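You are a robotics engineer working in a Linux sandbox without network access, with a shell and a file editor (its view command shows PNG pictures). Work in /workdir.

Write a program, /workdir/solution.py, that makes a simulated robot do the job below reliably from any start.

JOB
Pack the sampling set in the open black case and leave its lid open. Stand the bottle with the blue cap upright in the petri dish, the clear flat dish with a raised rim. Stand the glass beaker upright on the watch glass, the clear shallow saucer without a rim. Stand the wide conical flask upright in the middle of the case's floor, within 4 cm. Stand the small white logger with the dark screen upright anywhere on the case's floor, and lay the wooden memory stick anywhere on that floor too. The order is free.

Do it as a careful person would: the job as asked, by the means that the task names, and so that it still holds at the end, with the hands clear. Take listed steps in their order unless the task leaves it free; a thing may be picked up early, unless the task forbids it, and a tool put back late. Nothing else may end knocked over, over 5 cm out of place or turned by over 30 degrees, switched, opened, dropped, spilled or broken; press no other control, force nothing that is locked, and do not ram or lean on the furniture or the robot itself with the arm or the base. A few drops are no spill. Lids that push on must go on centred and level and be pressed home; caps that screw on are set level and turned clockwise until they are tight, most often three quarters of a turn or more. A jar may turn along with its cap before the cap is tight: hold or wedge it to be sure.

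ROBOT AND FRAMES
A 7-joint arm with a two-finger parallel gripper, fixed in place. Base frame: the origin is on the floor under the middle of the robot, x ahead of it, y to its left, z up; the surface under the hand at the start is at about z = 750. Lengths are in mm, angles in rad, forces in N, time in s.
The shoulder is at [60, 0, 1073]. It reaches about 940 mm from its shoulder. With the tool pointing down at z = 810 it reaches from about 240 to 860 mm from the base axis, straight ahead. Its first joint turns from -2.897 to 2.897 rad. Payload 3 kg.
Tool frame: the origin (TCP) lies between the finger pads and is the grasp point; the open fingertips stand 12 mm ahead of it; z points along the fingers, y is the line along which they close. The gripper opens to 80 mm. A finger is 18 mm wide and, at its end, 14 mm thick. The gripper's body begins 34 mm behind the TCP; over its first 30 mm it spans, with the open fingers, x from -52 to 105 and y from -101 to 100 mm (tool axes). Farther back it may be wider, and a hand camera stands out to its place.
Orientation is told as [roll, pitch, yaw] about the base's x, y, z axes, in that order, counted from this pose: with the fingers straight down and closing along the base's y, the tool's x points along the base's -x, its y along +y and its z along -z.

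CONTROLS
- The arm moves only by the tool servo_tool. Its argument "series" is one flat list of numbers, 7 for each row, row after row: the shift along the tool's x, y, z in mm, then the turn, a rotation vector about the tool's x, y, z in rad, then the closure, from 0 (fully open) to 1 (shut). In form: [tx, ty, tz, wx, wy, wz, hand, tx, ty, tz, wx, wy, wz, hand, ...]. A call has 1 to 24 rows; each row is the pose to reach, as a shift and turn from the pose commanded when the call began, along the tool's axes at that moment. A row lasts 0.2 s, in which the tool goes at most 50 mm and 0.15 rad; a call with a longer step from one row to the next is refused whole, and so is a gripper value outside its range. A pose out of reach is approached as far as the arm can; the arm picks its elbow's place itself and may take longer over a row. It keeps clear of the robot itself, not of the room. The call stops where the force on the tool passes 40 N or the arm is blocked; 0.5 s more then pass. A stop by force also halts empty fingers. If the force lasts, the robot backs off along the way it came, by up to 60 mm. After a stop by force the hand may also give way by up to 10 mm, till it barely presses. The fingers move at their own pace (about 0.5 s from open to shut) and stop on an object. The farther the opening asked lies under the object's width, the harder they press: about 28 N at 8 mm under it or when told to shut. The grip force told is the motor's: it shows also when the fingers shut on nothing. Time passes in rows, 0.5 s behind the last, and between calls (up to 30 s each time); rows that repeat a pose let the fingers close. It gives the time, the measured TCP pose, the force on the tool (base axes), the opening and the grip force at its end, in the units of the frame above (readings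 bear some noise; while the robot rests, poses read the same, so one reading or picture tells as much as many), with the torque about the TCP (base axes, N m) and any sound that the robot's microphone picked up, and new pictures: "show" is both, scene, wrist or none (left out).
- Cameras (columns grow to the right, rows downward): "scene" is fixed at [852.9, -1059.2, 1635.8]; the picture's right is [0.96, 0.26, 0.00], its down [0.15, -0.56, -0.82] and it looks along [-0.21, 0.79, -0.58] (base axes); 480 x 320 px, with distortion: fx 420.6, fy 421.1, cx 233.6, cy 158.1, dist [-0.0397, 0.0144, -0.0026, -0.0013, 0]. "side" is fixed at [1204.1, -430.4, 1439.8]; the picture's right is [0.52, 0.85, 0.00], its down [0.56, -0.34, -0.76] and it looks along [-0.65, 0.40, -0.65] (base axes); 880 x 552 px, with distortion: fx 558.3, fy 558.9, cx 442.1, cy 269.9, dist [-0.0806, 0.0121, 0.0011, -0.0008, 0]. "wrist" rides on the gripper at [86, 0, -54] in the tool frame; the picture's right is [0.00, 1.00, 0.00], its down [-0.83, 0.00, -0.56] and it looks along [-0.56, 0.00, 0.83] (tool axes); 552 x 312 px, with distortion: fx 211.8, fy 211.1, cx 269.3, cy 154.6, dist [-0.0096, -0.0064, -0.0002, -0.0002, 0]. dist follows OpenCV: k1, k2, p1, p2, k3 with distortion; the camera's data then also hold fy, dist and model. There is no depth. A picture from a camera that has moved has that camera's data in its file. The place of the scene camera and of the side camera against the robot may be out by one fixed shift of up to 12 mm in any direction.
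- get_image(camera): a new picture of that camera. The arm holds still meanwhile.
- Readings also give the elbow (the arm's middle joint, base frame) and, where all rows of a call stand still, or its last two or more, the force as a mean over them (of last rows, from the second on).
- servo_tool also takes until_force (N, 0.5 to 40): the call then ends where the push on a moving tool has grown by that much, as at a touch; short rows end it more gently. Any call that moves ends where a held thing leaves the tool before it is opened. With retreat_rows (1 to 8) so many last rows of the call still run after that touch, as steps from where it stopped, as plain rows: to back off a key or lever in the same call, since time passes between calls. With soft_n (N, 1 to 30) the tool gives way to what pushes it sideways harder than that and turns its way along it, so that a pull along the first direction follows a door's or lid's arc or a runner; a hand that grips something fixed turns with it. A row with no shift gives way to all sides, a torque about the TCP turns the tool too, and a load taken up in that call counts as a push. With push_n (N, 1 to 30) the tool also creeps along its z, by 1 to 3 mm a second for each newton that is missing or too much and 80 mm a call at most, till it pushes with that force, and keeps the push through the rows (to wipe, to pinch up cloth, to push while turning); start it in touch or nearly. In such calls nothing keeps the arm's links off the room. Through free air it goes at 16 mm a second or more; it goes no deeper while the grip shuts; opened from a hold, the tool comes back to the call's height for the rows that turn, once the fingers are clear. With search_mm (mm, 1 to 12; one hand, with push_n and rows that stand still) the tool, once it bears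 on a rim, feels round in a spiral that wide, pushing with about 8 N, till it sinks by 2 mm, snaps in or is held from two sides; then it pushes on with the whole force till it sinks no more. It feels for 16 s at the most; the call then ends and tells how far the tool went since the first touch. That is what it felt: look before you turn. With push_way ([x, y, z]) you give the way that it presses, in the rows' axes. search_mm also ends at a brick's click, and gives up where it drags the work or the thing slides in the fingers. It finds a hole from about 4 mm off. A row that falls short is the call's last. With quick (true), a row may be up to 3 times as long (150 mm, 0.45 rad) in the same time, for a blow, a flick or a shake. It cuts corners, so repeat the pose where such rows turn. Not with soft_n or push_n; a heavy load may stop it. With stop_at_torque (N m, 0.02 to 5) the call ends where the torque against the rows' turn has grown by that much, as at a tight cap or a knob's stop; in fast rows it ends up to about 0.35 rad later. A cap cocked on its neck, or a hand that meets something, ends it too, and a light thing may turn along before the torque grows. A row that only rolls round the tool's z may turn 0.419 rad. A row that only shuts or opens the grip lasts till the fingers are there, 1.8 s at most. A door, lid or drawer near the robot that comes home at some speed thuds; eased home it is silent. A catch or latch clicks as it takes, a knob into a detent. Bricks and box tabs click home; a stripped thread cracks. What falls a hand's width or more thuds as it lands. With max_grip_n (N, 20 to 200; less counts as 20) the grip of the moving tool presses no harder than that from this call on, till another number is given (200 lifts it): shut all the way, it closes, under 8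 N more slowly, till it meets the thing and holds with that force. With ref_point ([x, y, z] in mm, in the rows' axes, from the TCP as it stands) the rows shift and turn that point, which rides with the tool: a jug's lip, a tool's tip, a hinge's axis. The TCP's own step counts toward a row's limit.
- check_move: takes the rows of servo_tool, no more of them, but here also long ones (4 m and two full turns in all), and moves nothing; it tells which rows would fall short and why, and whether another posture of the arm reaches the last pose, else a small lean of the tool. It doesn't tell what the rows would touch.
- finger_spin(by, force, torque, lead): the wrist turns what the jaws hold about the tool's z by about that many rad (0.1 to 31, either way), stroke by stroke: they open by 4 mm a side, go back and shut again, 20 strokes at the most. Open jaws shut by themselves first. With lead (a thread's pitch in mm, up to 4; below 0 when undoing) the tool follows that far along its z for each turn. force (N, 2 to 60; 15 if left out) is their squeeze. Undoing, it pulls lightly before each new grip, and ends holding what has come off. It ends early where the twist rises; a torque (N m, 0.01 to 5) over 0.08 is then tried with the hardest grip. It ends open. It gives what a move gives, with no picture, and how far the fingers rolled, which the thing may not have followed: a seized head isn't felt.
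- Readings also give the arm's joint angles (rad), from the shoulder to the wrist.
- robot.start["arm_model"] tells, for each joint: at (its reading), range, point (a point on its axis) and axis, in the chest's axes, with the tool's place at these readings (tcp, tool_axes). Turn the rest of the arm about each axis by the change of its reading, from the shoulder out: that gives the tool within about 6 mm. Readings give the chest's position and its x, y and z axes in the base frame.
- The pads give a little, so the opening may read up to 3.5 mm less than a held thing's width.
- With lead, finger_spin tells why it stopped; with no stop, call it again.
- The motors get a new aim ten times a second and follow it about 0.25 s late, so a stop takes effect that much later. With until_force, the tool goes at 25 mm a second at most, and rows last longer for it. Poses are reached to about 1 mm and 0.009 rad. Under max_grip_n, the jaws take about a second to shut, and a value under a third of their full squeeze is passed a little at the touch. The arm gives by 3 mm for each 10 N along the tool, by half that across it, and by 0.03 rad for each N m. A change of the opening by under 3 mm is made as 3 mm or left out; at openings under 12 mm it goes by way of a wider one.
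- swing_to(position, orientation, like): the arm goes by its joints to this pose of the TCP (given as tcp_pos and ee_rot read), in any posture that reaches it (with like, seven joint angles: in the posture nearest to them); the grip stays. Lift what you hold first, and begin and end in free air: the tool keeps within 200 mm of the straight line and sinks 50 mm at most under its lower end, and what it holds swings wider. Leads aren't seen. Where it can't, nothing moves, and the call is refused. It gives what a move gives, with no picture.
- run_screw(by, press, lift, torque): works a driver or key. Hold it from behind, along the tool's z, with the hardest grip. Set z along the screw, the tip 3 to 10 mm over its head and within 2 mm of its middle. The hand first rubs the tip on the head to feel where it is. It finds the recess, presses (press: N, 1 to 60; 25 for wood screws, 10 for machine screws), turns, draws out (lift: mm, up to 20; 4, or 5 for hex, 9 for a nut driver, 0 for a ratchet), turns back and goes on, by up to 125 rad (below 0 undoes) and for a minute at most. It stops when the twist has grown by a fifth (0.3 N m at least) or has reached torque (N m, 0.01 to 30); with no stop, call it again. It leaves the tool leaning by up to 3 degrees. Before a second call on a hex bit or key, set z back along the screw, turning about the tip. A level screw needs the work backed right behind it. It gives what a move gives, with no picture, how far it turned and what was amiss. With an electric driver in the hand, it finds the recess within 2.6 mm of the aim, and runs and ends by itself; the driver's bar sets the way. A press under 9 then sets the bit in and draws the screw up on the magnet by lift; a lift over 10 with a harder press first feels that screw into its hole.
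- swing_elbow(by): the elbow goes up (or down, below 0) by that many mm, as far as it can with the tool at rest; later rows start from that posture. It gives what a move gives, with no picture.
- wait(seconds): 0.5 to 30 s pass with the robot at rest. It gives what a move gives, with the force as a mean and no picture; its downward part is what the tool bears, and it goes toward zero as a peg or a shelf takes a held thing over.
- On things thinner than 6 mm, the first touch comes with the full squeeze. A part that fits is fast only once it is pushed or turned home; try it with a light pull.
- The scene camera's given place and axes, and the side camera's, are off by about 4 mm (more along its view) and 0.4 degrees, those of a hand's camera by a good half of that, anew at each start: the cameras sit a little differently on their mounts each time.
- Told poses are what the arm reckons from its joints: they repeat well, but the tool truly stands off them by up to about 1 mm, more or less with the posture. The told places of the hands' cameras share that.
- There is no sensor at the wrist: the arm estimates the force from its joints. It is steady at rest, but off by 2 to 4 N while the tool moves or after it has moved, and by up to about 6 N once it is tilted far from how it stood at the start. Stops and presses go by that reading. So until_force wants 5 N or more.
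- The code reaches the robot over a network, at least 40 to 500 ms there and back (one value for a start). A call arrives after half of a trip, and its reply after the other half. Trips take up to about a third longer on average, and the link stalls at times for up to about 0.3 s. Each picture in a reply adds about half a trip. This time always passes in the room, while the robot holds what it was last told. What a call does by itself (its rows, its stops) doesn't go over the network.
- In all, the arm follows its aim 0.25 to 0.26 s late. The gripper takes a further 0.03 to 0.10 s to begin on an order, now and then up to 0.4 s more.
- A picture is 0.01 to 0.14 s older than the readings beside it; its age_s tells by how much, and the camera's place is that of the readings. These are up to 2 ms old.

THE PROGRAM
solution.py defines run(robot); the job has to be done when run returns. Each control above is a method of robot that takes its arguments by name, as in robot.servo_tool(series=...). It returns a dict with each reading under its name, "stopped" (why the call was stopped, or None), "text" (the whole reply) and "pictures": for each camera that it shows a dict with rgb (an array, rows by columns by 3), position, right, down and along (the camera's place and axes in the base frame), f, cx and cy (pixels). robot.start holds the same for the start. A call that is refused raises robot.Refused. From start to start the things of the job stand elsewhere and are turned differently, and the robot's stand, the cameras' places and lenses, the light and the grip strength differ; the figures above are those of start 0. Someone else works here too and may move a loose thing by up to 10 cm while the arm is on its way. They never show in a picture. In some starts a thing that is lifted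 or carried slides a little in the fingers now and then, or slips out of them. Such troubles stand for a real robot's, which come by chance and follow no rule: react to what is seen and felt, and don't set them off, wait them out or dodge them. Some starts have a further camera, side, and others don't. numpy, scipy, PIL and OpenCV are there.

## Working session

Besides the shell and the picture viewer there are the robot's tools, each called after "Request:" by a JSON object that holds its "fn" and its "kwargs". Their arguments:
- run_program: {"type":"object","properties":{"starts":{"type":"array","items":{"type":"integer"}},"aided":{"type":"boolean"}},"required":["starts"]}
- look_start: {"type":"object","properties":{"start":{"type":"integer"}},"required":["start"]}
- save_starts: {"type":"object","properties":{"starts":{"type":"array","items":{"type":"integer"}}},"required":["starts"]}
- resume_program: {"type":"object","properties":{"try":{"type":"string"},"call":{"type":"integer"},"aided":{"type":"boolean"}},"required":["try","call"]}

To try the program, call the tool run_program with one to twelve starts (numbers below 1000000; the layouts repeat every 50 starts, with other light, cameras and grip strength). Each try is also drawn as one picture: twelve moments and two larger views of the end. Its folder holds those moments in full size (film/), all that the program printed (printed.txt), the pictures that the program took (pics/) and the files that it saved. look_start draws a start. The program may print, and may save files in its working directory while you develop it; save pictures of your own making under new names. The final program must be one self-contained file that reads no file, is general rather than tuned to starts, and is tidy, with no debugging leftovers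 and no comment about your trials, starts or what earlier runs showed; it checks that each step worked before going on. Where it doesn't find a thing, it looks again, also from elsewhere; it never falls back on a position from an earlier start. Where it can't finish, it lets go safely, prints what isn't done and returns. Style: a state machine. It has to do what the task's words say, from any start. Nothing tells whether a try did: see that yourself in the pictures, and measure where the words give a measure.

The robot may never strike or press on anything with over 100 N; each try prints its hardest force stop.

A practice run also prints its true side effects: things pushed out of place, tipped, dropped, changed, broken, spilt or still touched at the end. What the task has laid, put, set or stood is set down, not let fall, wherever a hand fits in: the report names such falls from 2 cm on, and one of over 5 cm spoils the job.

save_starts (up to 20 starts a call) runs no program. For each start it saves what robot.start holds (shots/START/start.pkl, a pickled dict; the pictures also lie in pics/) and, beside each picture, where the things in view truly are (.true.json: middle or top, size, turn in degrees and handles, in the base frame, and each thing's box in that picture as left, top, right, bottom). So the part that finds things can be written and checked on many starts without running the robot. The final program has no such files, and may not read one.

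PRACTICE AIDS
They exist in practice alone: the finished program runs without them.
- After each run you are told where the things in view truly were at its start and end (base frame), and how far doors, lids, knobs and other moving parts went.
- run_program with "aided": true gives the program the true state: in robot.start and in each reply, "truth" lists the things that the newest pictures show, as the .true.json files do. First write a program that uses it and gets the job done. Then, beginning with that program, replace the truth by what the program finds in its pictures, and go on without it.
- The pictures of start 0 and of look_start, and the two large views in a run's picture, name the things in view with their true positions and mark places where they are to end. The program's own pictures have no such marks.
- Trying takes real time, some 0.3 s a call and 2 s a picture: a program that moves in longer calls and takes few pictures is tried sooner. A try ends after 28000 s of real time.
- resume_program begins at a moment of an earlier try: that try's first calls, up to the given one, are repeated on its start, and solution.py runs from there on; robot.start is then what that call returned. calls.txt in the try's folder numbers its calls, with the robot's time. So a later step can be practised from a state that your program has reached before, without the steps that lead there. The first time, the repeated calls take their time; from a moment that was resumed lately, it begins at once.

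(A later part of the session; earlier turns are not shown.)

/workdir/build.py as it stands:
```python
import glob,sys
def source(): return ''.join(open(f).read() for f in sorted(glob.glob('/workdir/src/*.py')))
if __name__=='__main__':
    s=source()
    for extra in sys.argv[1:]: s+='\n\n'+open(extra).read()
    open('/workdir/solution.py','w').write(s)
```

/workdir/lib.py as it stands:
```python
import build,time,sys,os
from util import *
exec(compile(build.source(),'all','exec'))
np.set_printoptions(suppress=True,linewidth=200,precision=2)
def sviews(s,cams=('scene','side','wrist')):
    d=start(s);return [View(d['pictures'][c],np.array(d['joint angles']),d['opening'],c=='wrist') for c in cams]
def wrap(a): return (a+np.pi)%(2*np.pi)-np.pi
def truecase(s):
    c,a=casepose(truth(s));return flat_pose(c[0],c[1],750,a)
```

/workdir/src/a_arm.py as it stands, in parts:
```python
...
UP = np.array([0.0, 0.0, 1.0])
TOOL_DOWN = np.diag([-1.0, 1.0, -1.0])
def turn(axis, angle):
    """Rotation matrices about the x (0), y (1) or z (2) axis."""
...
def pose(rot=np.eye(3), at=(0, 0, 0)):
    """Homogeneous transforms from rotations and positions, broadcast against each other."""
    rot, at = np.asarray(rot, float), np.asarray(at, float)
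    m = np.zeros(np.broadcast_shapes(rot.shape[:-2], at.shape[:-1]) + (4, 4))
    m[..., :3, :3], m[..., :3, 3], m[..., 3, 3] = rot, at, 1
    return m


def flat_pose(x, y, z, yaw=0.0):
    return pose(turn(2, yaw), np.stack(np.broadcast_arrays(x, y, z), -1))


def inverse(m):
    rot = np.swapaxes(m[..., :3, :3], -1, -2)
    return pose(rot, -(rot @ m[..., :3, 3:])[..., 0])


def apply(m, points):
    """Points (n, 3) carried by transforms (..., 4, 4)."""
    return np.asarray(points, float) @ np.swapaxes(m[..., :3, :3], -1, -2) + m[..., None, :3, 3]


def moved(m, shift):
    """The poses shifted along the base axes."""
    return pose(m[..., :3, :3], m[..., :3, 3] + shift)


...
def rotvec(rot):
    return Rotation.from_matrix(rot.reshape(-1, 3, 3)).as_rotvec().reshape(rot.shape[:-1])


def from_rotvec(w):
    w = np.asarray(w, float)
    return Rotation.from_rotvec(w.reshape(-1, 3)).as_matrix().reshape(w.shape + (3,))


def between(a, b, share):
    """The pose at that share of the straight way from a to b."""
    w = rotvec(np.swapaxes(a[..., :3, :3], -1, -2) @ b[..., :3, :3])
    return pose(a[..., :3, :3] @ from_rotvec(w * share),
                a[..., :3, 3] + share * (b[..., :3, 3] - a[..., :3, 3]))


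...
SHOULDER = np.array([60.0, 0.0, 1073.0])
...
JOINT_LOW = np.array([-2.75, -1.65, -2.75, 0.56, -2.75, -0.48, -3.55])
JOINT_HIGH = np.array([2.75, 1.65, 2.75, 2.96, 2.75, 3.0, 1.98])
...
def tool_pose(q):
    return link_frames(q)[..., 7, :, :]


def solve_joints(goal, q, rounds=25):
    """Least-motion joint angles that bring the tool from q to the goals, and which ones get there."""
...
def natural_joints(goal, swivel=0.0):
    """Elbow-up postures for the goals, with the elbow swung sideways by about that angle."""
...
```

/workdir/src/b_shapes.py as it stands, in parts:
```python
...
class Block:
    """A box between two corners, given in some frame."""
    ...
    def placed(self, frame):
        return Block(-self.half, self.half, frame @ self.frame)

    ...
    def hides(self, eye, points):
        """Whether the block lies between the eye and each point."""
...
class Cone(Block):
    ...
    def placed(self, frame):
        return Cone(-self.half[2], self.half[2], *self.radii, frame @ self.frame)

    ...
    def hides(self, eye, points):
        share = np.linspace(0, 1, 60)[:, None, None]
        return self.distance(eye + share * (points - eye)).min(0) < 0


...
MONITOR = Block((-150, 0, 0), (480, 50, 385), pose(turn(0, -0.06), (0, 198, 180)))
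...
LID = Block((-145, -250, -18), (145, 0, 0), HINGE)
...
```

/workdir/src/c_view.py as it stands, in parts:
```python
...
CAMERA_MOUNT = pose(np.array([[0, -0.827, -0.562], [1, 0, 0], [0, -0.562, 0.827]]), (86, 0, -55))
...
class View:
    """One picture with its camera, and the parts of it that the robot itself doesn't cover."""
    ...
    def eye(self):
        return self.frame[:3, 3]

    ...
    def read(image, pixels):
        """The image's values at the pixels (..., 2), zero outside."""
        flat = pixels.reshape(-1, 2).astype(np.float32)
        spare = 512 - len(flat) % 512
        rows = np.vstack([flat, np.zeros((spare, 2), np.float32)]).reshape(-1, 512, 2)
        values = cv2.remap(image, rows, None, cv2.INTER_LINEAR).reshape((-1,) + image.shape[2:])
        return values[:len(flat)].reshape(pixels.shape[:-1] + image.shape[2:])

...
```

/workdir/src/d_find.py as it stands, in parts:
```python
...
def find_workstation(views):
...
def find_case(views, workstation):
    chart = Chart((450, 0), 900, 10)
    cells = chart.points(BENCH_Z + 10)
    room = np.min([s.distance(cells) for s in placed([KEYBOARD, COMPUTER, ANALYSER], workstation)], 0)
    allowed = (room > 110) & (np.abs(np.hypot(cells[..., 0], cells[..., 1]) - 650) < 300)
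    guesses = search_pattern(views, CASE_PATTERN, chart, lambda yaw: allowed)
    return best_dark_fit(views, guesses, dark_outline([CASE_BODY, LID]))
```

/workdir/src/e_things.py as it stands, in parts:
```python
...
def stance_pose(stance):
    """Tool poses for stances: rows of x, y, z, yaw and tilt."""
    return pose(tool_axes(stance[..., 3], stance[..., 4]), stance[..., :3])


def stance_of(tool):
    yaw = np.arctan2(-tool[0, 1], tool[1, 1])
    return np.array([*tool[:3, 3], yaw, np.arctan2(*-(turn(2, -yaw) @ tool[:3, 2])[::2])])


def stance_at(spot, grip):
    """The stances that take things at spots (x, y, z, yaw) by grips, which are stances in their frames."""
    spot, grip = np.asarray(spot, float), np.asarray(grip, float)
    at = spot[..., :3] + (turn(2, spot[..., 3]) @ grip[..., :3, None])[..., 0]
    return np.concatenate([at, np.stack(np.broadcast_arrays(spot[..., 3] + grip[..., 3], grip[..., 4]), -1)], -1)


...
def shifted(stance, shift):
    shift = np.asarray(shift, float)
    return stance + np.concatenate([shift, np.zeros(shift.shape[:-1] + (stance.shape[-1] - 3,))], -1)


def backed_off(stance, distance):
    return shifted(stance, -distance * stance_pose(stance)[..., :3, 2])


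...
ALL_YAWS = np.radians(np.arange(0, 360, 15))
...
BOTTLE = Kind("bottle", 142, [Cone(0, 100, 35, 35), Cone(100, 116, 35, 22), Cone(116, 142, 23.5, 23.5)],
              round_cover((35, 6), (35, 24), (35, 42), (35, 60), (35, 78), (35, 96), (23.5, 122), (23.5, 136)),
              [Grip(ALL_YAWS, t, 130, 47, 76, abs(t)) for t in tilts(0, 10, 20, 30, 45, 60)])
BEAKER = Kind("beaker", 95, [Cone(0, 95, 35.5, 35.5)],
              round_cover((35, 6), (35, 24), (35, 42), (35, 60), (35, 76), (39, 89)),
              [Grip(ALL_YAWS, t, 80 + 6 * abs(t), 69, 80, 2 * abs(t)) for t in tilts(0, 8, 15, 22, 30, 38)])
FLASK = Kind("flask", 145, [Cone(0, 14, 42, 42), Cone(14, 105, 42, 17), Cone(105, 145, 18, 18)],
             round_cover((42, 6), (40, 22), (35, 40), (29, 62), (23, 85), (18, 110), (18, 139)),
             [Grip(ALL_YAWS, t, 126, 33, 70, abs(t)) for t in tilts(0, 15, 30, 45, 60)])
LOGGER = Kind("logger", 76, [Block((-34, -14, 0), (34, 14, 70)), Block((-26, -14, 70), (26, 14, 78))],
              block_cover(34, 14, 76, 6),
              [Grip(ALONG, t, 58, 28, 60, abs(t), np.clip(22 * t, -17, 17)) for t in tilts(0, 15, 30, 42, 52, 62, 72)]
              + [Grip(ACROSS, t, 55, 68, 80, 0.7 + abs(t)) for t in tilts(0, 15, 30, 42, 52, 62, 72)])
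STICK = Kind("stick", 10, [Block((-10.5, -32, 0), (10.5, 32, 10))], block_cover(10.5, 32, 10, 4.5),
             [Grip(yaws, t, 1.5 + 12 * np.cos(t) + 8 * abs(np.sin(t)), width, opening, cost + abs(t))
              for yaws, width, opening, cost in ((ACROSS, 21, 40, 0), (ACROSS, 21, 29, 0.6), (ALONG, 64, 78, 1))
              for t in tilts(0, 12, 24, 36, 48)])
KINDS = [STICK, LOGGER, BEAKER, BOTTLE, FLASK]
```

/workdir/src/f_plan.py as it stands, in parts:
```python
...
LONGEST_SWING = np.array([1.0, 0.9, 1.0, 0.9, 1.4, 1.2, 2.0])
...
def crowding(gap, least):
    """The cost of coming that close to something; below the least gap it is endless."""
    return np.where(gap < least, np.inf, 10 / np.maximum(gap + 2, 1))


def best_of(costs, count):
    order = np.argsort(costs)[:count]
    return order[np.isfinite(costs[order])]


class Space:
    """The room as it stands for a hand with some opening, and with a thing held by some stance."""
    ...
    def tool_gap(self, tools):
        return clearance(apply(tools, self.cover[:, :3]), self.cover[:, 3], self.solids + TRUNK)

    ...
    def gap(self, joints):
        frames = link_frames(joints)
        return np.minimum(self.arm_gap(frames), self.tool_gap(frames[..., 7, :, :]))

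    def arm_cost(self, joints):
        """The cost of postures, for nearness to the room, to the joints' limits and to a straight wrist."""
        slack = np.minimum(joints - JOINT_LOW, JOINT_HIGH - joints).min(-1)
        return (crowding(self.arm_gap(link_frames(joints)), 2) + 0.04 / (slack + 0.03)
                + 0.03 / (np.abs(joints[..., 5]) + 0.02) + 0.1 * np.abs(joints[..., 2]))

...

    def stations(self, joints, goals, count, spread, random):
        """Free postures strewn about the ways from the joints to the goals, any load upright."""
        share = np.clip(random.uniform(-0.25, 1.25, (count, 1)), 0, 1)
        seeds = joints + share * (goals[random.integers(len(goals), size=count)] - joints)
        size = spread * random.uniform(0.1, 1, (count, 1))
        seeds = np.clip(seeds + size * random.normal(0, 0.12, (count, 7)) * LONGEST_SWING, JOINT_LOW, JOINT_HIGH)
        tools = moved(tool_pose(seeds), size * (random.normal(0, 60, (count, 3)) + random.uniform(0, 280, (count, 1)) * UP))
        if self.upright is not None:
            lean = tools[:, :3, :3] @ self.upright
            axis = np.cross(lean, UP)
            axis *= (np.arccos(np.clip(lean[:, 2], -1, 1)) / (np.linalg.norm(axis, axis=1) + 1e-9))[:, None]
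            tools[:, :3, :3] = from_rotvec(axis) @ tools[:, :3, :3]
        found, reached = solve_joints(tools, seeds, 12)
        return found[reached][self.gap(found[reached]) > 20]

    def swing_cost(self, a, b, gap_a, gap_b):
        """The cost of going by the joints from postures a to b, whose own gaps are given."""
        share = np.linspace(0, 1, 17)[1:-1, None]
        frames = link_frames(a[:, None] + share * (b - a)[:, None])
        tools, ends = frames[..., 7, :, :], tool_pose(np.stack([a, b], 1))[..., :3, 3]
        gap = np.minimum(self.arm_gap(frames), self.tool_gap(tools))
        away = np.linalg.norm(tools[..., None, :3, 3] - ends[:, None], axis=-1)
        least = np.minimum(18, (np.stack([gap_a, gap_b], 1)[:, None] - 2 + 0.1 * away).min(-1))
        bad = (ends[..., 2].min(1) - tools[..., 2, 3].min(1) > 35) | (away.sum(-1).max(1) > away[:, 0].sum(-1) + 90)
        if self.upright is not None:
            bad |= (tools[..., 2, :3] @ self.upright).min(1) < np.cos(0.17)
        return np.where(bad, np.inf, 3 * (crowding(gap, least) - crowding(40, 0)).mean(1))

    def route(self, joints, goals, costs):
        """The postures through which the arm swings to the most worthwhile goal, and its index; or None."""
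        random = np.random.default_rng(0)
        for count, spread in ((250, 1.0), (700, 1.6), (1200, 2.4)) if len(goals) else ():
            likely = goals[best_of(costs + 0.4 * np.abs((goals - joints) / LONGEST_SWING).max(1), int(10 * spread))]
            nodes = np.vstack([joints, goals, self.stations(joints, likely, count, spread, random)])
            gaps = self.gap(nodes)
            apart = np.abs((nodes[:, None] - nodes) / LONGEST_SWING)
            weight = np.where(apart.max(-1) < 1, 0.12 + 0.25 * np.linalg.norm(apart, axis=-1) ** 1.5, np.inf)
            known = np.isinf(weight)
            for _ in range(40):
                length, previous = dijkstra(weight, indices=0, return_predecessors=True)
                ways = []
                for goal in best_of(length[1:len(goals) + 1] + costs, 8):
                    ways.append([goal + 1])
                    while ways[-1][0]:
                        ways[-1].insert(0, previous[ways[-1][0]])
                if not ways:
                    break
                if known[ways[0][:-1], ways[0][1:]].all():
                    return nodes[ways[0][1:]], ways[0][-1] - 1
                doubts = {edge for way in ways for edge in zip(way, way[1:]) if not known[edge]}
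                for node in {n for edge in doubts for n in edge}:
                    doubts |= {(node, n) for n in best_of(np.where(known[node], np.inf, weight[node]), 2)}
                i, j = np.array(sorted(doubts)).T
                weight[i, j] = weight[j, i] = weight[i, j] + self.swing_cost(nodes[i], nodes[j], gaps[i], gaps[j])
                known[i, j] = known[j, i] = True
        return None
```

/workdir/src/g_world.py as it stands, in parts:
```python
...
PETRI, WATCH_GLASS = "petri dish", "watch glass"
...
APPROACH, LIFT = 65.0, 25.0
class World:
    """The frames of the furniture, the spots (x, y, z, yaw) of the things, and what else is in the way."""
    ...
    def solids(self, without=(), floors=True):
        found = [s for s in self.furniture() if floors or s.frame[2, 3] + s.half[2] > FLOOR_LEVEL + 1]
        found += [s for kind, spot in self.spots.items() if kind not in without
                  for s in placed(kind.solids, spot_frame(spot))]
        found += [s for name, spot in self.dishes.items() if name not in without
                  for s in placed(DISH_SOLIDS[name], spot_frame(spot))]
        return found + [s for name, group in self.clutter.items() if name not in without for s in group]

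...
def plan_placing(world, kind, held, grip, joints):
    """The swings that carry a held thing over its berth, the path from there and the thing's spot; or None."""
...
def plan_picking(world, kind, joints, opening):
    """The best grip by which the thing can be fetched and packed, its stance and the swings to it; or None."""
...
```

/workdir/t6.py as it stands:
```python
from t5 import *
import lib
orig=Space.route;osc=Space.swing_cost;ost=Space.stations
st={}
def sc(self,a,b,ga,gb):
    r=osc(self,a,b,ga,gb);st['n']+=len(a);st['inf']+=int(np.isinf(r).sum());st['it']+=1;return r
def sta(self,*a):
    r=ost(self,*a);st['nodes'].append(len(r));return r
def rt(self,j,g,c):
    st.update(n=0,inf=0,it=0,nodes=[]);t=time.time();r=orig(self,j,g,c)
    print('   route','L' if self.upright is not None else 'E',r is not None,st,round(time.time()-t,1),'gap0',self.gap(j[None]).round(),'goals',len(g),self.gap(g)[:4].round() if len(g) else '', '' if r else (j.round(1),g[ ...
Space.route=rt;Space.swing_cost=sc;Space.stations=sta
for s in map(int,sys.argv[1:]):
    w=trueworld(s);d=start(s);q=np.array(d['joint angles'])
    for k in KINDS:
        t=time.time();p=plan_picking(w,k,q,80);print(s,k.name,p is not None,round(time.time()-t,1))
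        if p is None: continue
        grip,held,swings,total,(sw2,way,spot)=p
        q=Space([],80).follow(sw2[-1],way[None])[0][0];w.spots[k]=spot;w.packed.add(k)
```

```bash
cd /workdir && python - <<'EOF'
s=open('src/f_plan.py').read()
s=s[:s.index("    def route(self")]+'''    def route(self, joints, goals, costs):
        """The postures through which the arm swings to the most worthwhile goal, and its index; or None."""
        random = np.random.default_rng(0)
        for count, spread in ((130, 1.0), (260, 1.6), (500, 2.0), (900, 1.4)) if len(goals) else ():
            likely = goals[best_of(costs + 0.4 * np.abs((goals - joints) / LONGEST_SWING).max(1), int(8 * spread))]
            way = self.search(np.vstack([joints, goals, self.stations(joints, likely, count, spread, random)]), costs)
            if way:
                return way
        return None

    def search(self, nodes, costs):
        """The cheapest way from the first node to one of those behind it that have costs, trying few swings."""
        gaps, goals = self.gap(nodes), np.arange(len(costs)) + 1
        apart = np.abs((nodes[:, None] - nodes) / LONGEST_SWING)
        hoped = np.where(apart.max(-1) < 1, 0.12 + 0.25 * np.linalg.norm(apart, axis=-1) ** 1.5, np.inf)
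        tried, found = np.isinf(hoped) | np.eye(len(nodes), dtype=bool), None
        for batch in (15, 30, 60, 120, 200, 300, 400, 500, 600, 700, 800):
            before = dijkstra(hoped, indices=0)
            after = (dijkstra(hoped, indices=goals) + costs[:, None]).min(0)
            if np.isinf(after[0]) or (found and found[0] < after[0] + 0.1 + batch / 250):
                break
            through = np.where(tried, np.inf, before[:, None] + hoped + after)
            i, j = np.unravel_index(best_of(through.ravel(), batch), through.shape)
            if len(i):
                hoped[i, j] = hoped[j, i] = hoped[i, j] + self.swing_cost(nodes[i], nodes[j], gaps[i], gaps[j])
                tried[i, j] = tried[j, i] = True
            length, previous = dijkstra(np.where(tried, hoped, np.inf), indices=0, return_predecessors=True)
            for goal in best_of(length[goals] + costs, 1):
                way = [goals[goal]]
                while previous[way[0]] > 0:
                    way.insert(0, previous[way[0]])
                found = length[goals[goal]] + costs[goal], nodes[way], goal
        return found and found[1:]
'''
open('src/f_plan.py','w').write(s)
EOF
python t6.py 0 48 1 36 2 16| cut -c1-260
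```

```text
   route E True {'n': 15, 'inf': 1, 'it': 1, 'nodes': [93]} 0.0 gap0 [40.] goals 9 [40. 40. 40. 40.] 
   route L True {'n': 3850, 'inf': 2371, 'it': 17, 'nodes': [52, 94]} 2.6 gap0 [24.] goals 40 [40. 40. 40. 40.] 
0 stick True 3.6
   route E True {'n': 725, 'inf': 456, 'it': 6, 'nodes': [62]} 0.4 gap0 [40.] goals 5 [40. 40. 40. 40.] 
   route L True {'n': 1150, 'inf': 422, 'it': 11, 'nodes': [52, 86]} 0.9 gap0 [24.] goals 40 [40. 40. 40. 40.] 
0 logger True 2.5
   route E True {'n': 15, 'inf': 0, 'it': 1, 'nodes': [103]} 0.0 gap0 [36.] goals 24 [38. 38. 38. 38.] 
   route L True {'n': 45, 'inf': 24, 'it': 2, 'nodes': [56]} 0.1 gap0 [25.] goals 15 [23. 23. 23. 23.] 
0 beaker True 0.7
   route E True {'n': 105, 'inf': 70, 'it': 3, 'nodes': [81]} 0.1 gap0 [38.] goals 40 [40. 40. 40. 40.] 
   route L True {'n': 15, 'inf': 8, 'it': 1, 'nodes': [93]} 0.0 gap0 [25.] goals 25 [22. 22. 22. 22.] 
0 bottle True 0.8
   route E True {'n': 15, 'inf': 0, 'it': 1, 'nodes': [124]} 0.0 gap0 [40.] goals 40 [40. 40. 40. 40.] 
   route L True {'n': 45, 'inf': 31, 'it': 2, 'nodes': [100]} 0.1 gap0 [25.] goals 40 [27. 27. 26. 27.] 
0 flask True 1.2
   route E True {'n': 105, 'inf': 8, 'it': 3, 'nodes': [64]} 0.0 gap0 [-9.] goals 4 [40. 37. 37. 22.] 
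   route L True {'n': 45, 'inf': 21, 'it': 2, 'nodes': [59]} 0.1 gap0 [25.] goals 40 [35. 40. 35. 35.] 
48 stick True 0.8
   route E True {'n': 45, 'inf': 14, 'it': 2, 'nodes': [66]} 0.0 gap0 [17.] goals 5 [39. 40. 40. 33.] 
   route L True {'n': 15, 'inf': 2, 'it': 1, 'nodes': [75]} 0.0 gap0 [25.] goals 40 [40. 40. 40. 40.] 
48 logger True 1.2
   route E True {'n': 15, 'inf': 0, 'it': 1, 'nodes': [115]} 0.0 gap0 [40.] goals 40 [38. 38. 38. 38.] 
   route L True {'n': 15, 'inf': 5, 'it': 1, 'nodes': [101]} 0.0 gap0 [25.] goals 25 [23. 23. 23. 23.] 
48 beaker True 0.7
   route E True {'n': 15, 'inf': 0, 'it': 1, 'nodes': [125]} 0.0 gap0 [38.] goals 40 [40. 40. 40. 40.] 
   route L True {'n': 15, 'inf': 2, 'it': 1, 'nodes': [91]} 0.0 gap0 [25.] goals 25 [22. 22. 22. 22.] 
48 bottle True 0.7
   route E True {'n': 15, 'inf': 0, 'it': 1, 'nodes': [126]} 0.0 gap0 [40.] goals 40 [40. 40. 40. 40.] 
   route L True {'n': 45, 'inf': 29, 'it': 2, 'nodes': [109]} 0.1 gap0 [25.] goals 40 [25. 25. 26. 25.] 
48 flask True 1.3
   route E True {'n': 15, 'inf': 0, 'it': 1, 'nodes': [74]} 0.0 gap0 [40.] goals 5 [31. 39. 34. 33.] 
   route L True {'n': 15, 'inf': 4, 'it': 1, 'nodes': [107]} 0.0 gap0 [24.] goals 40 [40. 40. 40. 40.] 
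1 stick True 1.7
   route E True {'n': 15, 'inf': 2, 'it': 1, 'nodes': [108]} 0.0 gap0 [30.] goals 5 [40. 40. 40. 40.] 
   route L True {'n': 15, 'inf': 4, 'it': 1, 'nodes': [102]} 0.0 gap0 [24.] goals 40 [40. 40. 40. 40.] 
1 logger True 1.3
   route E True {'n': 425, 'inf': 69, 'it': 5, 'nodes': [83]} 0.2 gap0 [40.] goals 7 [10. 10. 10. 35.] 
   route L True {'n': 225, 'inf': 118, 'it': 4, 'nodes': [52]} 0.2 gap0 [8.] goals 23 [23. 23. 23. 23.] 
1 beaker True 1.4
   route E True {'n': 2175, 'inf': 229, 'it': 18, 'nodes': [69, 129, 199]} 0.8 gap0 [36.] goals 3 [40. 40. 40.] 
   route L False {'n': 0, 'inf': 0, 'it': 0, 'nodes': [33, 44, 86, 187]} 0.2 gap0 [20.] goals 25 [22. 22. 22. 22.] (array([-0.9, -0.4,  1.1,  2.7, -2.2, -0.2, -3.5]), array([[-0. ,  0.3,  0. ,  1.9, -0.1,  1.4, -3.2]]))
   route E True {'n': 225, 'inf': 55, 'it': 4, 'nodes': [70]} 0.1 gap0 [36.] goals 1 [40.] 
   route L False {'n': 0, 'inf': 0, 'it': 0, 'nodes': [41, 51, 86, 210]} 0.2 gap0 [25.] goals 27 [22. 22. 22. 22.] (array([-0.7, -0.5,  1. ,  2.8, -2.4,  0.1, -3.2]), array([[-0.1,  0.4,  0. ,  1.8,  0.2,  1.7, -2.9]]))
1 bottle False 2.0
   route E True {'n': 15, 'inf': 0, 'it': 1, 'nodes': [115]} 0.0 gap0 [36.] goals 40 [40. 40. 40. 40.] 
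   route L True {'n': 225, 'inf': 144, 'it': 4, 'nodes': [93]} 0.3 gap0 [25.] goals 40 [35. 35. 35. 35.] 
1 flask True 1.5
   route E True {'n': 15, 'inf': 2, 'it': 1, 'nodes': [100]} 0.0 gap0 [40.] goals 8 [35. 39. 40. 23.] 
   route L True {'n': 105, 'inf': 45, 'it': 3, 'nodes': [88]} 0.1 gap0 [24.] goals 40 [40. 40. 40. 40.] 
36 stick True 1.4
   route E True {'n': 15, 'inf': 0, 'it': 1, 'nodes': [98]} 0.0 gap0 [31.] goals 5 [38. 40. 35. 34.] 
   route L True {'n': 15, 'inf': 4, 'it': 1, 'nodes': [83]} 0.0 gap0 [24.] goals 40 [40. 40. 40. 40.] 
36 logger True 1.5
   route E True {'n': 225, 'inf': 48, 'it': 4, 'nodes': [89]} 0.1 gap0 [40.] goals 3 [34. 37. 34.] 
   route L True {'n': 330, 'inf': 117, 'it': 7, 'nodes': [54, 104]} 0.3 gap0 [25.] goals 7 [23. 23. 23. 23.] 
36 beaker True 1.2
   route E True {'n': 450, 'inf': 140, 'it': 8, 'nodes': [62, 128]} 0.2 gap0 [37.] goals 5 [40. 40. 40. 40.] 
   route L True {'n': 830, 'inf': 269, 'it': 9, 'nodes': [40, 94]} 0.7 gap0 [11.] goals 37 [22. 22. 22. 22.] 
36 bottle True 1.5
   route E True {'n': 15, 'inf': 3, 'it': 1, 'nodes': [113]} 0.0 gap0 [40.] goals 40 [40. 40. 40. 40.] 
   route L True {'n': 425, 'inf': 265, 'it': 5, 'nodes': [82]} 0.4 gap0 [25.] goals 40 [29. 29. 29. 29.] 
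36 flask True 2.1
   route E True {'n': 15, 'inf': 0, 'it': 1, 'nodes': [121]} 0.0 gap0 [40.] goals 5 [34. 40. 40. 31.] 
   route L True {'n': 15, 'inf': 4, 'it': 1, 'nodes': [100]} 0.0 gap0 [24.] goals 40 [40. 40. 40. 40.] 
2 stick True 2.8
   route E True {'n': 15, 'inf': 0, 'it': 1, 'nodes': [115]} 0.0 gap0 [36.] goals 3 [35. 35. 35.] 
   route L True {'n': 15, 'inf': 3, 'it': 1, 'nodes': [94]} 0.0 gap0 [24.] goals 40 [40. 40. 40. 40.] 
2 logger True 1.4
   route E True {'n': 425, 'inf': 125, 'it': 5, 'nodes': [60]} 0.2 gap0 [35.] goals 19 [35. 35. 35. 35.] 
   route L True {'n': 225, 'inf': 98, 'it': 4, 'nodes': [42]} 0.2 gap0 [25.] goals 25 [23. 23. 23. 23.] 
2 beaker True 1.0
   route E True {'n': 225, 'inf': 61, 'it': 4, 'nodes': [58]} 0.1 gap0 [35.] goals 9 [40. 40. 40. 40.] 
   route L True {'n': 530, 'inf': 223, 'it': 8, 'nodes': [36, 88]} 0.4 gap0 [20.] goals 37 [22. 22. 22. 22.] 
2 bottle True 1.1
   route E True {'n': 15, 'inf': 4, 'it': 1, 'nodes': [105]} 0.0 gap0 [40.] goals 40 [40. 40. 40. 40.] 
   route L True {'n': 425, 'inf': 315, 'it': 5, 'nodes': [77]} 0.4 gap0 [25.] goals 40 [29. 30. 29. 29.] 
2 flask True 1.8
   route E True {'n': 45, 'inf': 11, 'it': 2, 'nodes': [49]} 0.0 gap0 [-5.] goals 8 [40. 40. 40. 40.] 
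   route L True {'n': 2225, 'inf': 1253, 'it': 9, 'nodes': [65]} 1.3 gap0 [24.] goals 40 [38. 40. 40. 40.] 
16 stick True 2.3
   route E True {'n': 105, 'inf': 50, 'it': 3, 'nodes': [66]} 0.1 gap0 [33.] goals 4 [38. 35. 34. 40.] 
   route L True {'n': 425, 'inf': 115, 'it': 5, 'nodes': [63]} 0.3 gap0 [24.] goals 40 [40. 40. 40. 40.] 
16 logger True 1.6
   route E True {'n': 15, 'inf': 1, 'it': 1, 'nodes': [113]} 0.0 gap0 [40.] goals 14 [38. 34. 38. 37.] 
   route L True {'n': 105, 'inf': 37, 'it': 3, 'nodes': [44]} 0.1 gap0 [21.] goals 10 [23. 23. 23. 23.] 
16 beaker True 0.9
   route E True {'n': 15, 'inf': 0, 'it': 1, 'nodes': [120]} 0.0 gap0 [33.] goals 40 [40. 40. 40. 40.] 
   route L True {'n': 45, 'inf': 26, 'it': 2, 'nodes': [97]} 0.1 gap0 [25.] goals 28 [22. 22. 22. 22.] 
16 bottle True 0.8
   route E True {'n': 15, 'inf': 0, 'it': 1, 'nodes': [127]} 0.0 gap0 [40.] goals 40 [40. 40. 40. 40.] 
   route L True {'n': 15, 'inf': 13, 'it': 1, 'nodes': [106]} 0.0 gap0 [25.] goals 40 [29. 29. 29. 29.] 
16 flask True 1.3
```

```bash
cd /workdir && python - <<'EOF'
s=open('src/f_plan.py').read()
a=s.index("    def stations(");b=s.index("    def swing_cost")
s=s[:a]+'''    def righted(self, tools):
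        """The tool poses, turned as little as it takes to hold any load upright."""
        if self.upright is None:
            return tools
        lean = tools[:, :3, :3] @ self.upright
        axis = np.cross(lean, UP)
        axis *= (np.arccos(np.clip(lean[:, 2], -1, 1)) / (np.linalg.norm(axis, axis=1) + 1e-9))[:, None]
        return pose(from_rotvec(axis) @ tools[:, :3, :3], tools[:, :3, 3])

    def stations(self, joints, goals, count, spread, random):
        """Free postures strewn about the ways from the joints to the goals, any load upright."""
        share = np.clip(random.uniform(-0.25, 1.25, (count, 1)), 0, 1)
        seeds = joints + share * (goals[random.integers(len(goals), size=count)] - joints)
        size = spread * random.uniform(0.1, 1, (count, 1))
        seeds = np.clip(seeds + size * random.normal(0, 0.15, (count, 7)) * LONGEST_SWING, JOINT_LOW, JOINT_HIGH)
        tools = tool_pose(seeds)
        inward = (tools[:, :3, 3] - SHOULDER) * (1, 1, 0) * random.uniform(-0.1, 0.3, (count, 1))
        shift = random.normal(0, 50, (count, 3)) + random.uniform(0, 280, (count, 1)) * UP - inward
        found = solve_joints(self.righted(moved(tools, size * shift)), seeds, 8)[0]
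        for _ in range(3):
            found = solve_joints(self.righted(tool_pose(found)), found, 2)[0]
        tools = tool_pose(found)
        return found[(np.abs(self.righted(tools) - tools).max((1, 2)) < 0.03) & (self.gap(found) > 20)]

'''+s[b:]
open('src/f_plan.py','w').write(s)
EOF
python t6.py 1 | cut -c1-260;  export OMP_NUM_THREADS=1 OPENBLAS_NUM_THREADS=1; (python t5.py $(seq 0 2 48) > v/e.txt &  python t5.py $(seq 1 2 49) > v/o.txt; wait); sort -n v/e.txt v/o.txt | grep -E "FAIL|c[4-9]|n[5-9]|,[6-9]"
```

```text
   route E True {'n': 15, 'inf': 0, 'it': 1, 'nodes': [91]} 0.0 gap0 [40.] goals 5 [31. 39. 34. 33.] 
   route L True {'n': 15, 'inf': 6, 'it': 1, 'nodes': [106]} 0.0 gap0 [24.] goals 40 [40. 40. 40. 40.] 
1 stick True 1.9
   route E True {'n': 15, 'inf': 3, 'it': 1, 'nodes': [108]} 0.0 gap0 [30.] goals 5 [40. 40. 40. 40.] 
   route L True {'n': 15, 'inf': 6, 'it': 1, 'nodes': [110]} 0.0 gap0 [24.] goals 40 [40. 40. 40. 40.] 
1 logger True 1.4
   route E True {'n': 725, 'inf': 90, 'it': 6, 'nodes': [80]} 0.3 gap0 [40.] goals 7 [10. 10. 10. 35.] 
   route L True {'n': 425, 'inf': 231, 'it': 5, 'nodes': [48]} 0.4 gap0 [8.] goals 23 [23. 23. 23. 23.] 
1 beaker True 1.7
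   route E True {'n': 725, 'inf': 195, 'it': 6, 'nodes': [91]} 0.3 gap0 [36.] goals 3 [40. 40. 40.] 
   route L False {'n': 0, 'inf': 0, 'it': 0, 'nodes': [70, 120, 257, 464]} 0.3 gap0 [20.] goals 25 [22. 22. 22. 22.] (array([-0.9, -0.4,  1.1,  2.7, -2.2, -0.2, -3.5]), array([[-0. ,  0.3,  0. ,  1.9, -0.1,  1.4, -3.2]]))
   route E True {'n': 425, 'inf': 149, 'it': 5, 'nodes': [88]} 0.2 gap0 [36.] goals 1 [40.] 
   route L False {'n': 0, 'inf': 0, 'it': 0, 'nodes': [52, 89, 186, 359]} 0.3 gap0 [25.] goals 27 [22. 22. 22. 22.] (array([-0.7, -0.5,  1. ,  2.8, -2.4,  0.1, -3.2]), array([[-0.1,  0.4,  0. ,  1.8,  0.2,  1.7, -2.9]]))
1 bottle False 1.9
   route E True {'n': 15, 'inf': 0, 'it': 1, 'nodes': [96]} 0.0 gap0 [36.] goals 40 [40. 40. 40. 40.] 
   route L True {'n': 105, 'inf': 71, 'it': 3, 'nodes': [70]} 0.2 gap0 [25.] goals 40 [35. 35. 35. 35.] 
1 flask True 1.4
1:  sti w21 t12 c2.4 n2,1 | log w28 t30 c2.1 n2,2 | bea w69 t-30 c3.1 n3,4 | bottle FAIL | fla w33 t30 c1.9 n2,2 | 8 s
2:  sti w21 t-12 c2.7 n2,1 | log w68 t62 c3.7 n2,2 | bea w69 t38 c3.4 n4,4 | bot w47 t60 c2.6 n4,6 | fla w33 t15 c2.1 n3,3 | 7 s
8:  sti w21 t-12 c2.3 n2,2 | log w28 t-42 c2.8 n3,6 | bea w69 t-15 c2.2 n2,2 | bot w47 t-20 c1.7 n2,2 | fla w33 t15 c2.1 n1,2 | 6 s
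25:  sti w21 t-24 c3.9 n2,2 | log w68 t-42 c3.5 n3,2 | bea w69 t-30 c2.5 n4,4 | bot w47 t-20 c2.0 n4,6 | fla w33 t15 c1.8 n2,3 | 10 s
41:  sti w21 t-24 c2.7 n3,2 | log w28 t15 c1.9 n2,2 | bea w69 t-15 c2.3 n2,4 | bot w47 t-20 c1.8 n3,4 | fla w33 t60 c2.7 n4,6 | 7 s
47:  sti w64 t-24 c3.8 n2,4 | logger FAIL | beaker FAIL | bot w47 t-20 c1.7 n3,2 | fla w33 t0 c1.5 n1,2 | 4 s
```

```bash
cd /workdir && cat > src/h_robot.py <<'EOF'


# ---------------------------------------------------------------- driving the robot

FULL_OPENING = 80.0


class Arm:
    """The robot's controls, with the last readings and the pose and opening last asked for."""

    def __init__(self, robot):
        self.robot, self.reading = robot, robot.start
        self.aim, self.asked = self.tool, FULL_OPENING

    @property
    def joints(self):
        return np.array(self.reading["joint angles"])

    @property
    def opening(self):
        return self.reading["opening"]

    @property
    def tool(self):
        return pose(Rotation.from_euler("xyz", self.reading["ee_rot"]).as_matrix() @ TOOL_DOWN, self.reading["tcp_pos"])

    @property
    def stance(self):
        return stance_of(self.aim)

    def note(self, reply, aim):
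        """Take in a move's reply; true if the tool got where it was sent."""
        self.reading = reply
        arrived = not reply["stopped"] and np.linalg.norm(self.tool[:3, 3] - aim[:3, 3]) < 5
        self.aim = aim if arrived else self.tool
        return arrived

    def swing(self, postures):
        """Go by the joints through the postures; false if that was cut short."""
        for joints in postures:
            goal = tool_pose(joints)
            angles = Rotation.from_matrix(goal[:3, :3] @ TOOL_DOWN).as_euler("xyz")
            try:
                reply = self.robot.swing_to(position=goal[:3, 3].tolist(), orientation=angles.tolist(),
                                            like=joints.tolist())
            except self.robot.Refused:
                return False
            if not self.note(reply, goal) or np.abs(self.joints - joints).max() > 0.5:
                return False
        return True

    def slide(self, *legs, **options):
        """Go straight through legs of (pose, mm a row); false if that was cut short."""
        poses = [self.aim]
        for goal, pace in legs:
            way = inverse(poses[-1]) @ goal
            count = int(max(np.linalg.norm(way[:3, 3]) / pace, np.linalg.norm(rotvec(way[:3, :3])) / 0.08) + 0.999)
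            first = poses[-1]
            poses += [between(first, goal, (k + 1) / count) for k in range(count)]
        poses = poses[1:] or poses
        for chunk in range(0, len(poses), 24):
            steps = inverse(self.aim) @ np.array(poses[chunk:chunk + 24])
            closure = np.full(len(steps), 1 - self.asked / FULL_OPENING)
            series = np.column_stack([steps[:, :3, 3], rotvec(steps[:, :3, :3]), closure])
            if not self.note(self.robot.servo_tool(series=series.ravel().tolist(), **options), self.aim @ steps[-1]):
                return False
        return True

    def jaws(self, opening):
        self.asked = opening
        self.slide()

    def view(self, camera="wrist"):
        picture = self.robot.get_image(camera=camera)["pictures"][camera]
        return View(picture, self.joints, self.opening, camera == "wrist")
EOF
cat >> src/g_world.py <<'EOF'


def plan_look(space, joints, target, eyes, costs, blinds):
    """The swings that aim the hand's camera at the target from one of the eyes, past the blinds; or None."""
    for solid in blinds:
        costs = costs + np.where(solid.hides(target, eyes), np.inf, 0)
    keep = best_of(costs, 25)
    along = target - eyes[keep]
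    bearing, dip = np.arctan2(along[:, 1], along[:, 0]), np.arctan2(np.hypot(along[:, 0], along[:, 1]), along[:, 2])
    rolls = ALL_YAWS[::2]
    cameras = pose((turn(2, bearing) @ turn(1, dip))[:, None] @ turn(2, rolls), eyes[keep, None]).reshape(-1, 4, 4)
    tools = cameras @ inverse(CAMERA_MOUNT)
    costs = np.repeat(costs[keep], len(rolls)) + crowding(space.tool_gap(tools), 22) + 0.5 * (1 + tools[:, 2, 2])
    keep = best_of(costs, 300)
    postures, reached = natural_joints(tools[keep])
    costs = np.where(reached & (space.gap(postures) > 15), costs[keep] + space.arm_cost(postures), np.inf)
    keep = best_of(costs + 0.3 * np.abs((postures - joints) / LONGEST_SWING).max(1), 30)
    route = space.route(joints, postures[keep], costs[keep])
    return route and route[0]


def eyes_about(wanted, spread):
    """Places for the camera round the wanted one, and what it costs to settle for each."""
    offsets = np.vstack([np.zeros(3), np.random.default_rng(0).normal(0, spread, (24, 3)) * np.linspace(0.3, 1.6, 24)[:, None]])
    return wanted + offsets, 0.6 * np.linalg.norm(offsets, axis=1) / spread
EOF
cat > x/aided.py <<'EOF'
import pickle,time
NAMES={'water bottle':BOTTLE,'lab beaker':BEAKER,'conical flask':FLASK,'room logger':LOGGER,'wooden memory stick':STICK}
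class Rec:
    "records every reply"
    def __init__(self,robot):
        self.r=robot;self.start=robot.start;self.Refused=robot.Refused;self.log=[('start',{},robot.start,'')];self.T={};self.tag='';self.up(robot.start);self.f=open('log.txt','w')
    def up(self,r):
        for t in r.get('truth',[]): self.T[t['name']]=t
    def say(self,*a): print(*a,file=self.f,flush=True)
    def __getattr__(self,n):
        def call(**k):
            try: r=getattr(self.r,n)(**k)
            except self.Refused as e: self.say('REFUSED',n,e);raise
            self.log.append((n,k,r,self.tag));self.up(r)
            if 'time' in r: self.say(len(self.log)-1,self.tag,n,r['time'],r['tcp_pos'],r['force'],r['opening'],r['finger_force'],r['stopped'] or '',[l for l in r['text'].split('\n') if l.split(':')[0] not in ('time','tcp_pos','ee_rot','force','wrist_torque','opening','finger_force','joint angles','elbow','chest position','chest axes',"joints allow a turn about the tool's z of")] or '')
            else: self.say(len(self.log)-1,self.tag,n,k)
            return r
        return call
def run(robot):
    np.set_printoptions(suppress=True,precision=1,linewidth=200)
    R=Rec(robot)
    try: job(R)
    finally: pickle.dump(R.log,open('log.pkl','wb'))
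def job(R):
    arm=Arm(R);w=World();d=R.start
    views=[View(p,arm.joints,80,c=='wrist') for c,p in d['pictures'].items()]
    w.workstation,_=find_workstation(views);w.case,_=find_case(views,w.workstation)
    def sync():
        T=R.T
        if 'tool case' in T:
            t=T['tool case'];c=t.get('centre',t.get('top'));w.case=flat_pose(c[0],c[1],750,np.radians(t['yaw']))
        for n,k in NAMES.items():
            if n in T:
                t=T[n];s=np.array([*t['centre'][:2],t['foot_top_z'][0],np.radians(t['yaw'])])
                if k in w.spots and k not in w.packed and np.abs(s-w.spots[k])[:3].max()>3 and k is not cur[0]: R.say('MOVED',n,w.spots[k],s)
                w.spots[k]=s
        for n in (PETRI,WATCH_GLASS):
            if n in T: w.dishes[n]=np.array([*T[n]['centre'][:2],754,0])
    cur=[None];sync()
    def look(target,eye,tag,spread=40):
        R.tag=tag;e,c=eyes_about(np.array(eye,float),spread)
        sw=plan_look(Space(w.solids()+[Block((-2000,-2000,0),(2000,2000,900))],80),arm.joints,np.array(target,float),e,c,placed([LID],w.case)+placed([MONITOR],w.workstation))
        if sw is None: R.say('no view',tag);return
        arm.swing(sw);arm.view();sync()
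    for b in (-0.8,0.2): look([480*np.cos(b),480*np.sin(b),750],[420*np.cos(b),420*np.sin(b),1200],'bench')
    look(*apply(w.workstation,[(170,70,96),(170,-60,340)]),'pc')
    for e in ((-170,-60,270),(0,-170,280),(170,-60,270)): look(*apply(w.case,[(0,20,10),e]),'case')
    for k in KINDS:
        cur[0]=None
        for attempt in range(3):
            p=plan_picking(w,k,arm.joints,arm.opening)
            if p is None: print('no plan',k.name);break
            grip,held,swings,total,_=p;R.tag=k.name+' pre';R.say(k.name,held,grip.width)
            if arm.asked<grip.opening-3: arm.jaws(grip.opening)
            if not arm.swing(swings): continue
            if abs(arm.asked-grip.opening)>1: arm.jaws(grip.opening)
            old=w.spots[k].copy();arm.view();sync()
            if np.abs(old-w.spots[k])[:3].max()>8: continue
            cur[0]=k;st=stance_at(w.spots[k],held);R.tag=k.name+' in'
            arm.slide((stance_pose(backed_off(st,30)),12));arm.view()
            arm.slide((stance_pose(st),5),until_force=7);arm.jaws(0);R.tag=k.name+' shut';arm.view()
            R.tag=k.name+' lift';ok=arm.slide((stance_pose(shifted(st,LIFT*UP)),8));arm.view()
            R.say('held',R.T[[n for n in NAMES if NAMES[n] is k][0]])
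            if arm.opening<grip.width-8: R.say('lost');arm.jaws(grip.opening);arm.slide((stance_pose(backed_off(st,APPROACH)),15));arm.view();sync();continue
            p=plan_placing(w,k,held,grip,arm.joints)
            if p is None: print('no placing',k.name);return
            swings,path,spot=p;R.tag=k.name+' carry'
            if not arm.swing(swings): print('carry stopped',k.name,arm.reading['stopped']);arm.view();arm.view('scene');return
            arm.view();R.say('held',R.T[[n for n in NAMES if NAMES[n] is k][0]]);R.tag=k.name+' down'
            arm.slide((stance_pose(path[3]),12));arm.view();R.say('held',R.T[[n for n in NAMES if NAMES[n] is k][0]],spot)
            arm.slide((stance_pose(shifted(path[5],5*UP)),3),(stance_pose(shifted(path[5],-8*UP)),1),until_force=5);R.say('down',arm.tool[:3,3]-path[5,:3])
            R.tag=k.name+' set';arm.view();arm.jaws(grip.opening)
            arm.slide((stance_pose(backed_off(arm.stance,APPROACH)),12));R.tag=k.name+' left';arm.view();sync();w.packed.add(k)
            t=R.T[[n for n in NAMES if NAMES[n] is k][0]];R.say('left',t);print(k.name,np.array(t['centre'][:2])-spot[:2],t['foot_top_z'],t['tilt']);break
    arm.jaws(80)
    for e in ((-130,-100,300),(130,-100,300)): look(*apply(w.case,[(0,20,10),e]),'end')
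EOF
python build.py x/aided.py
```

```text
(no output)
```

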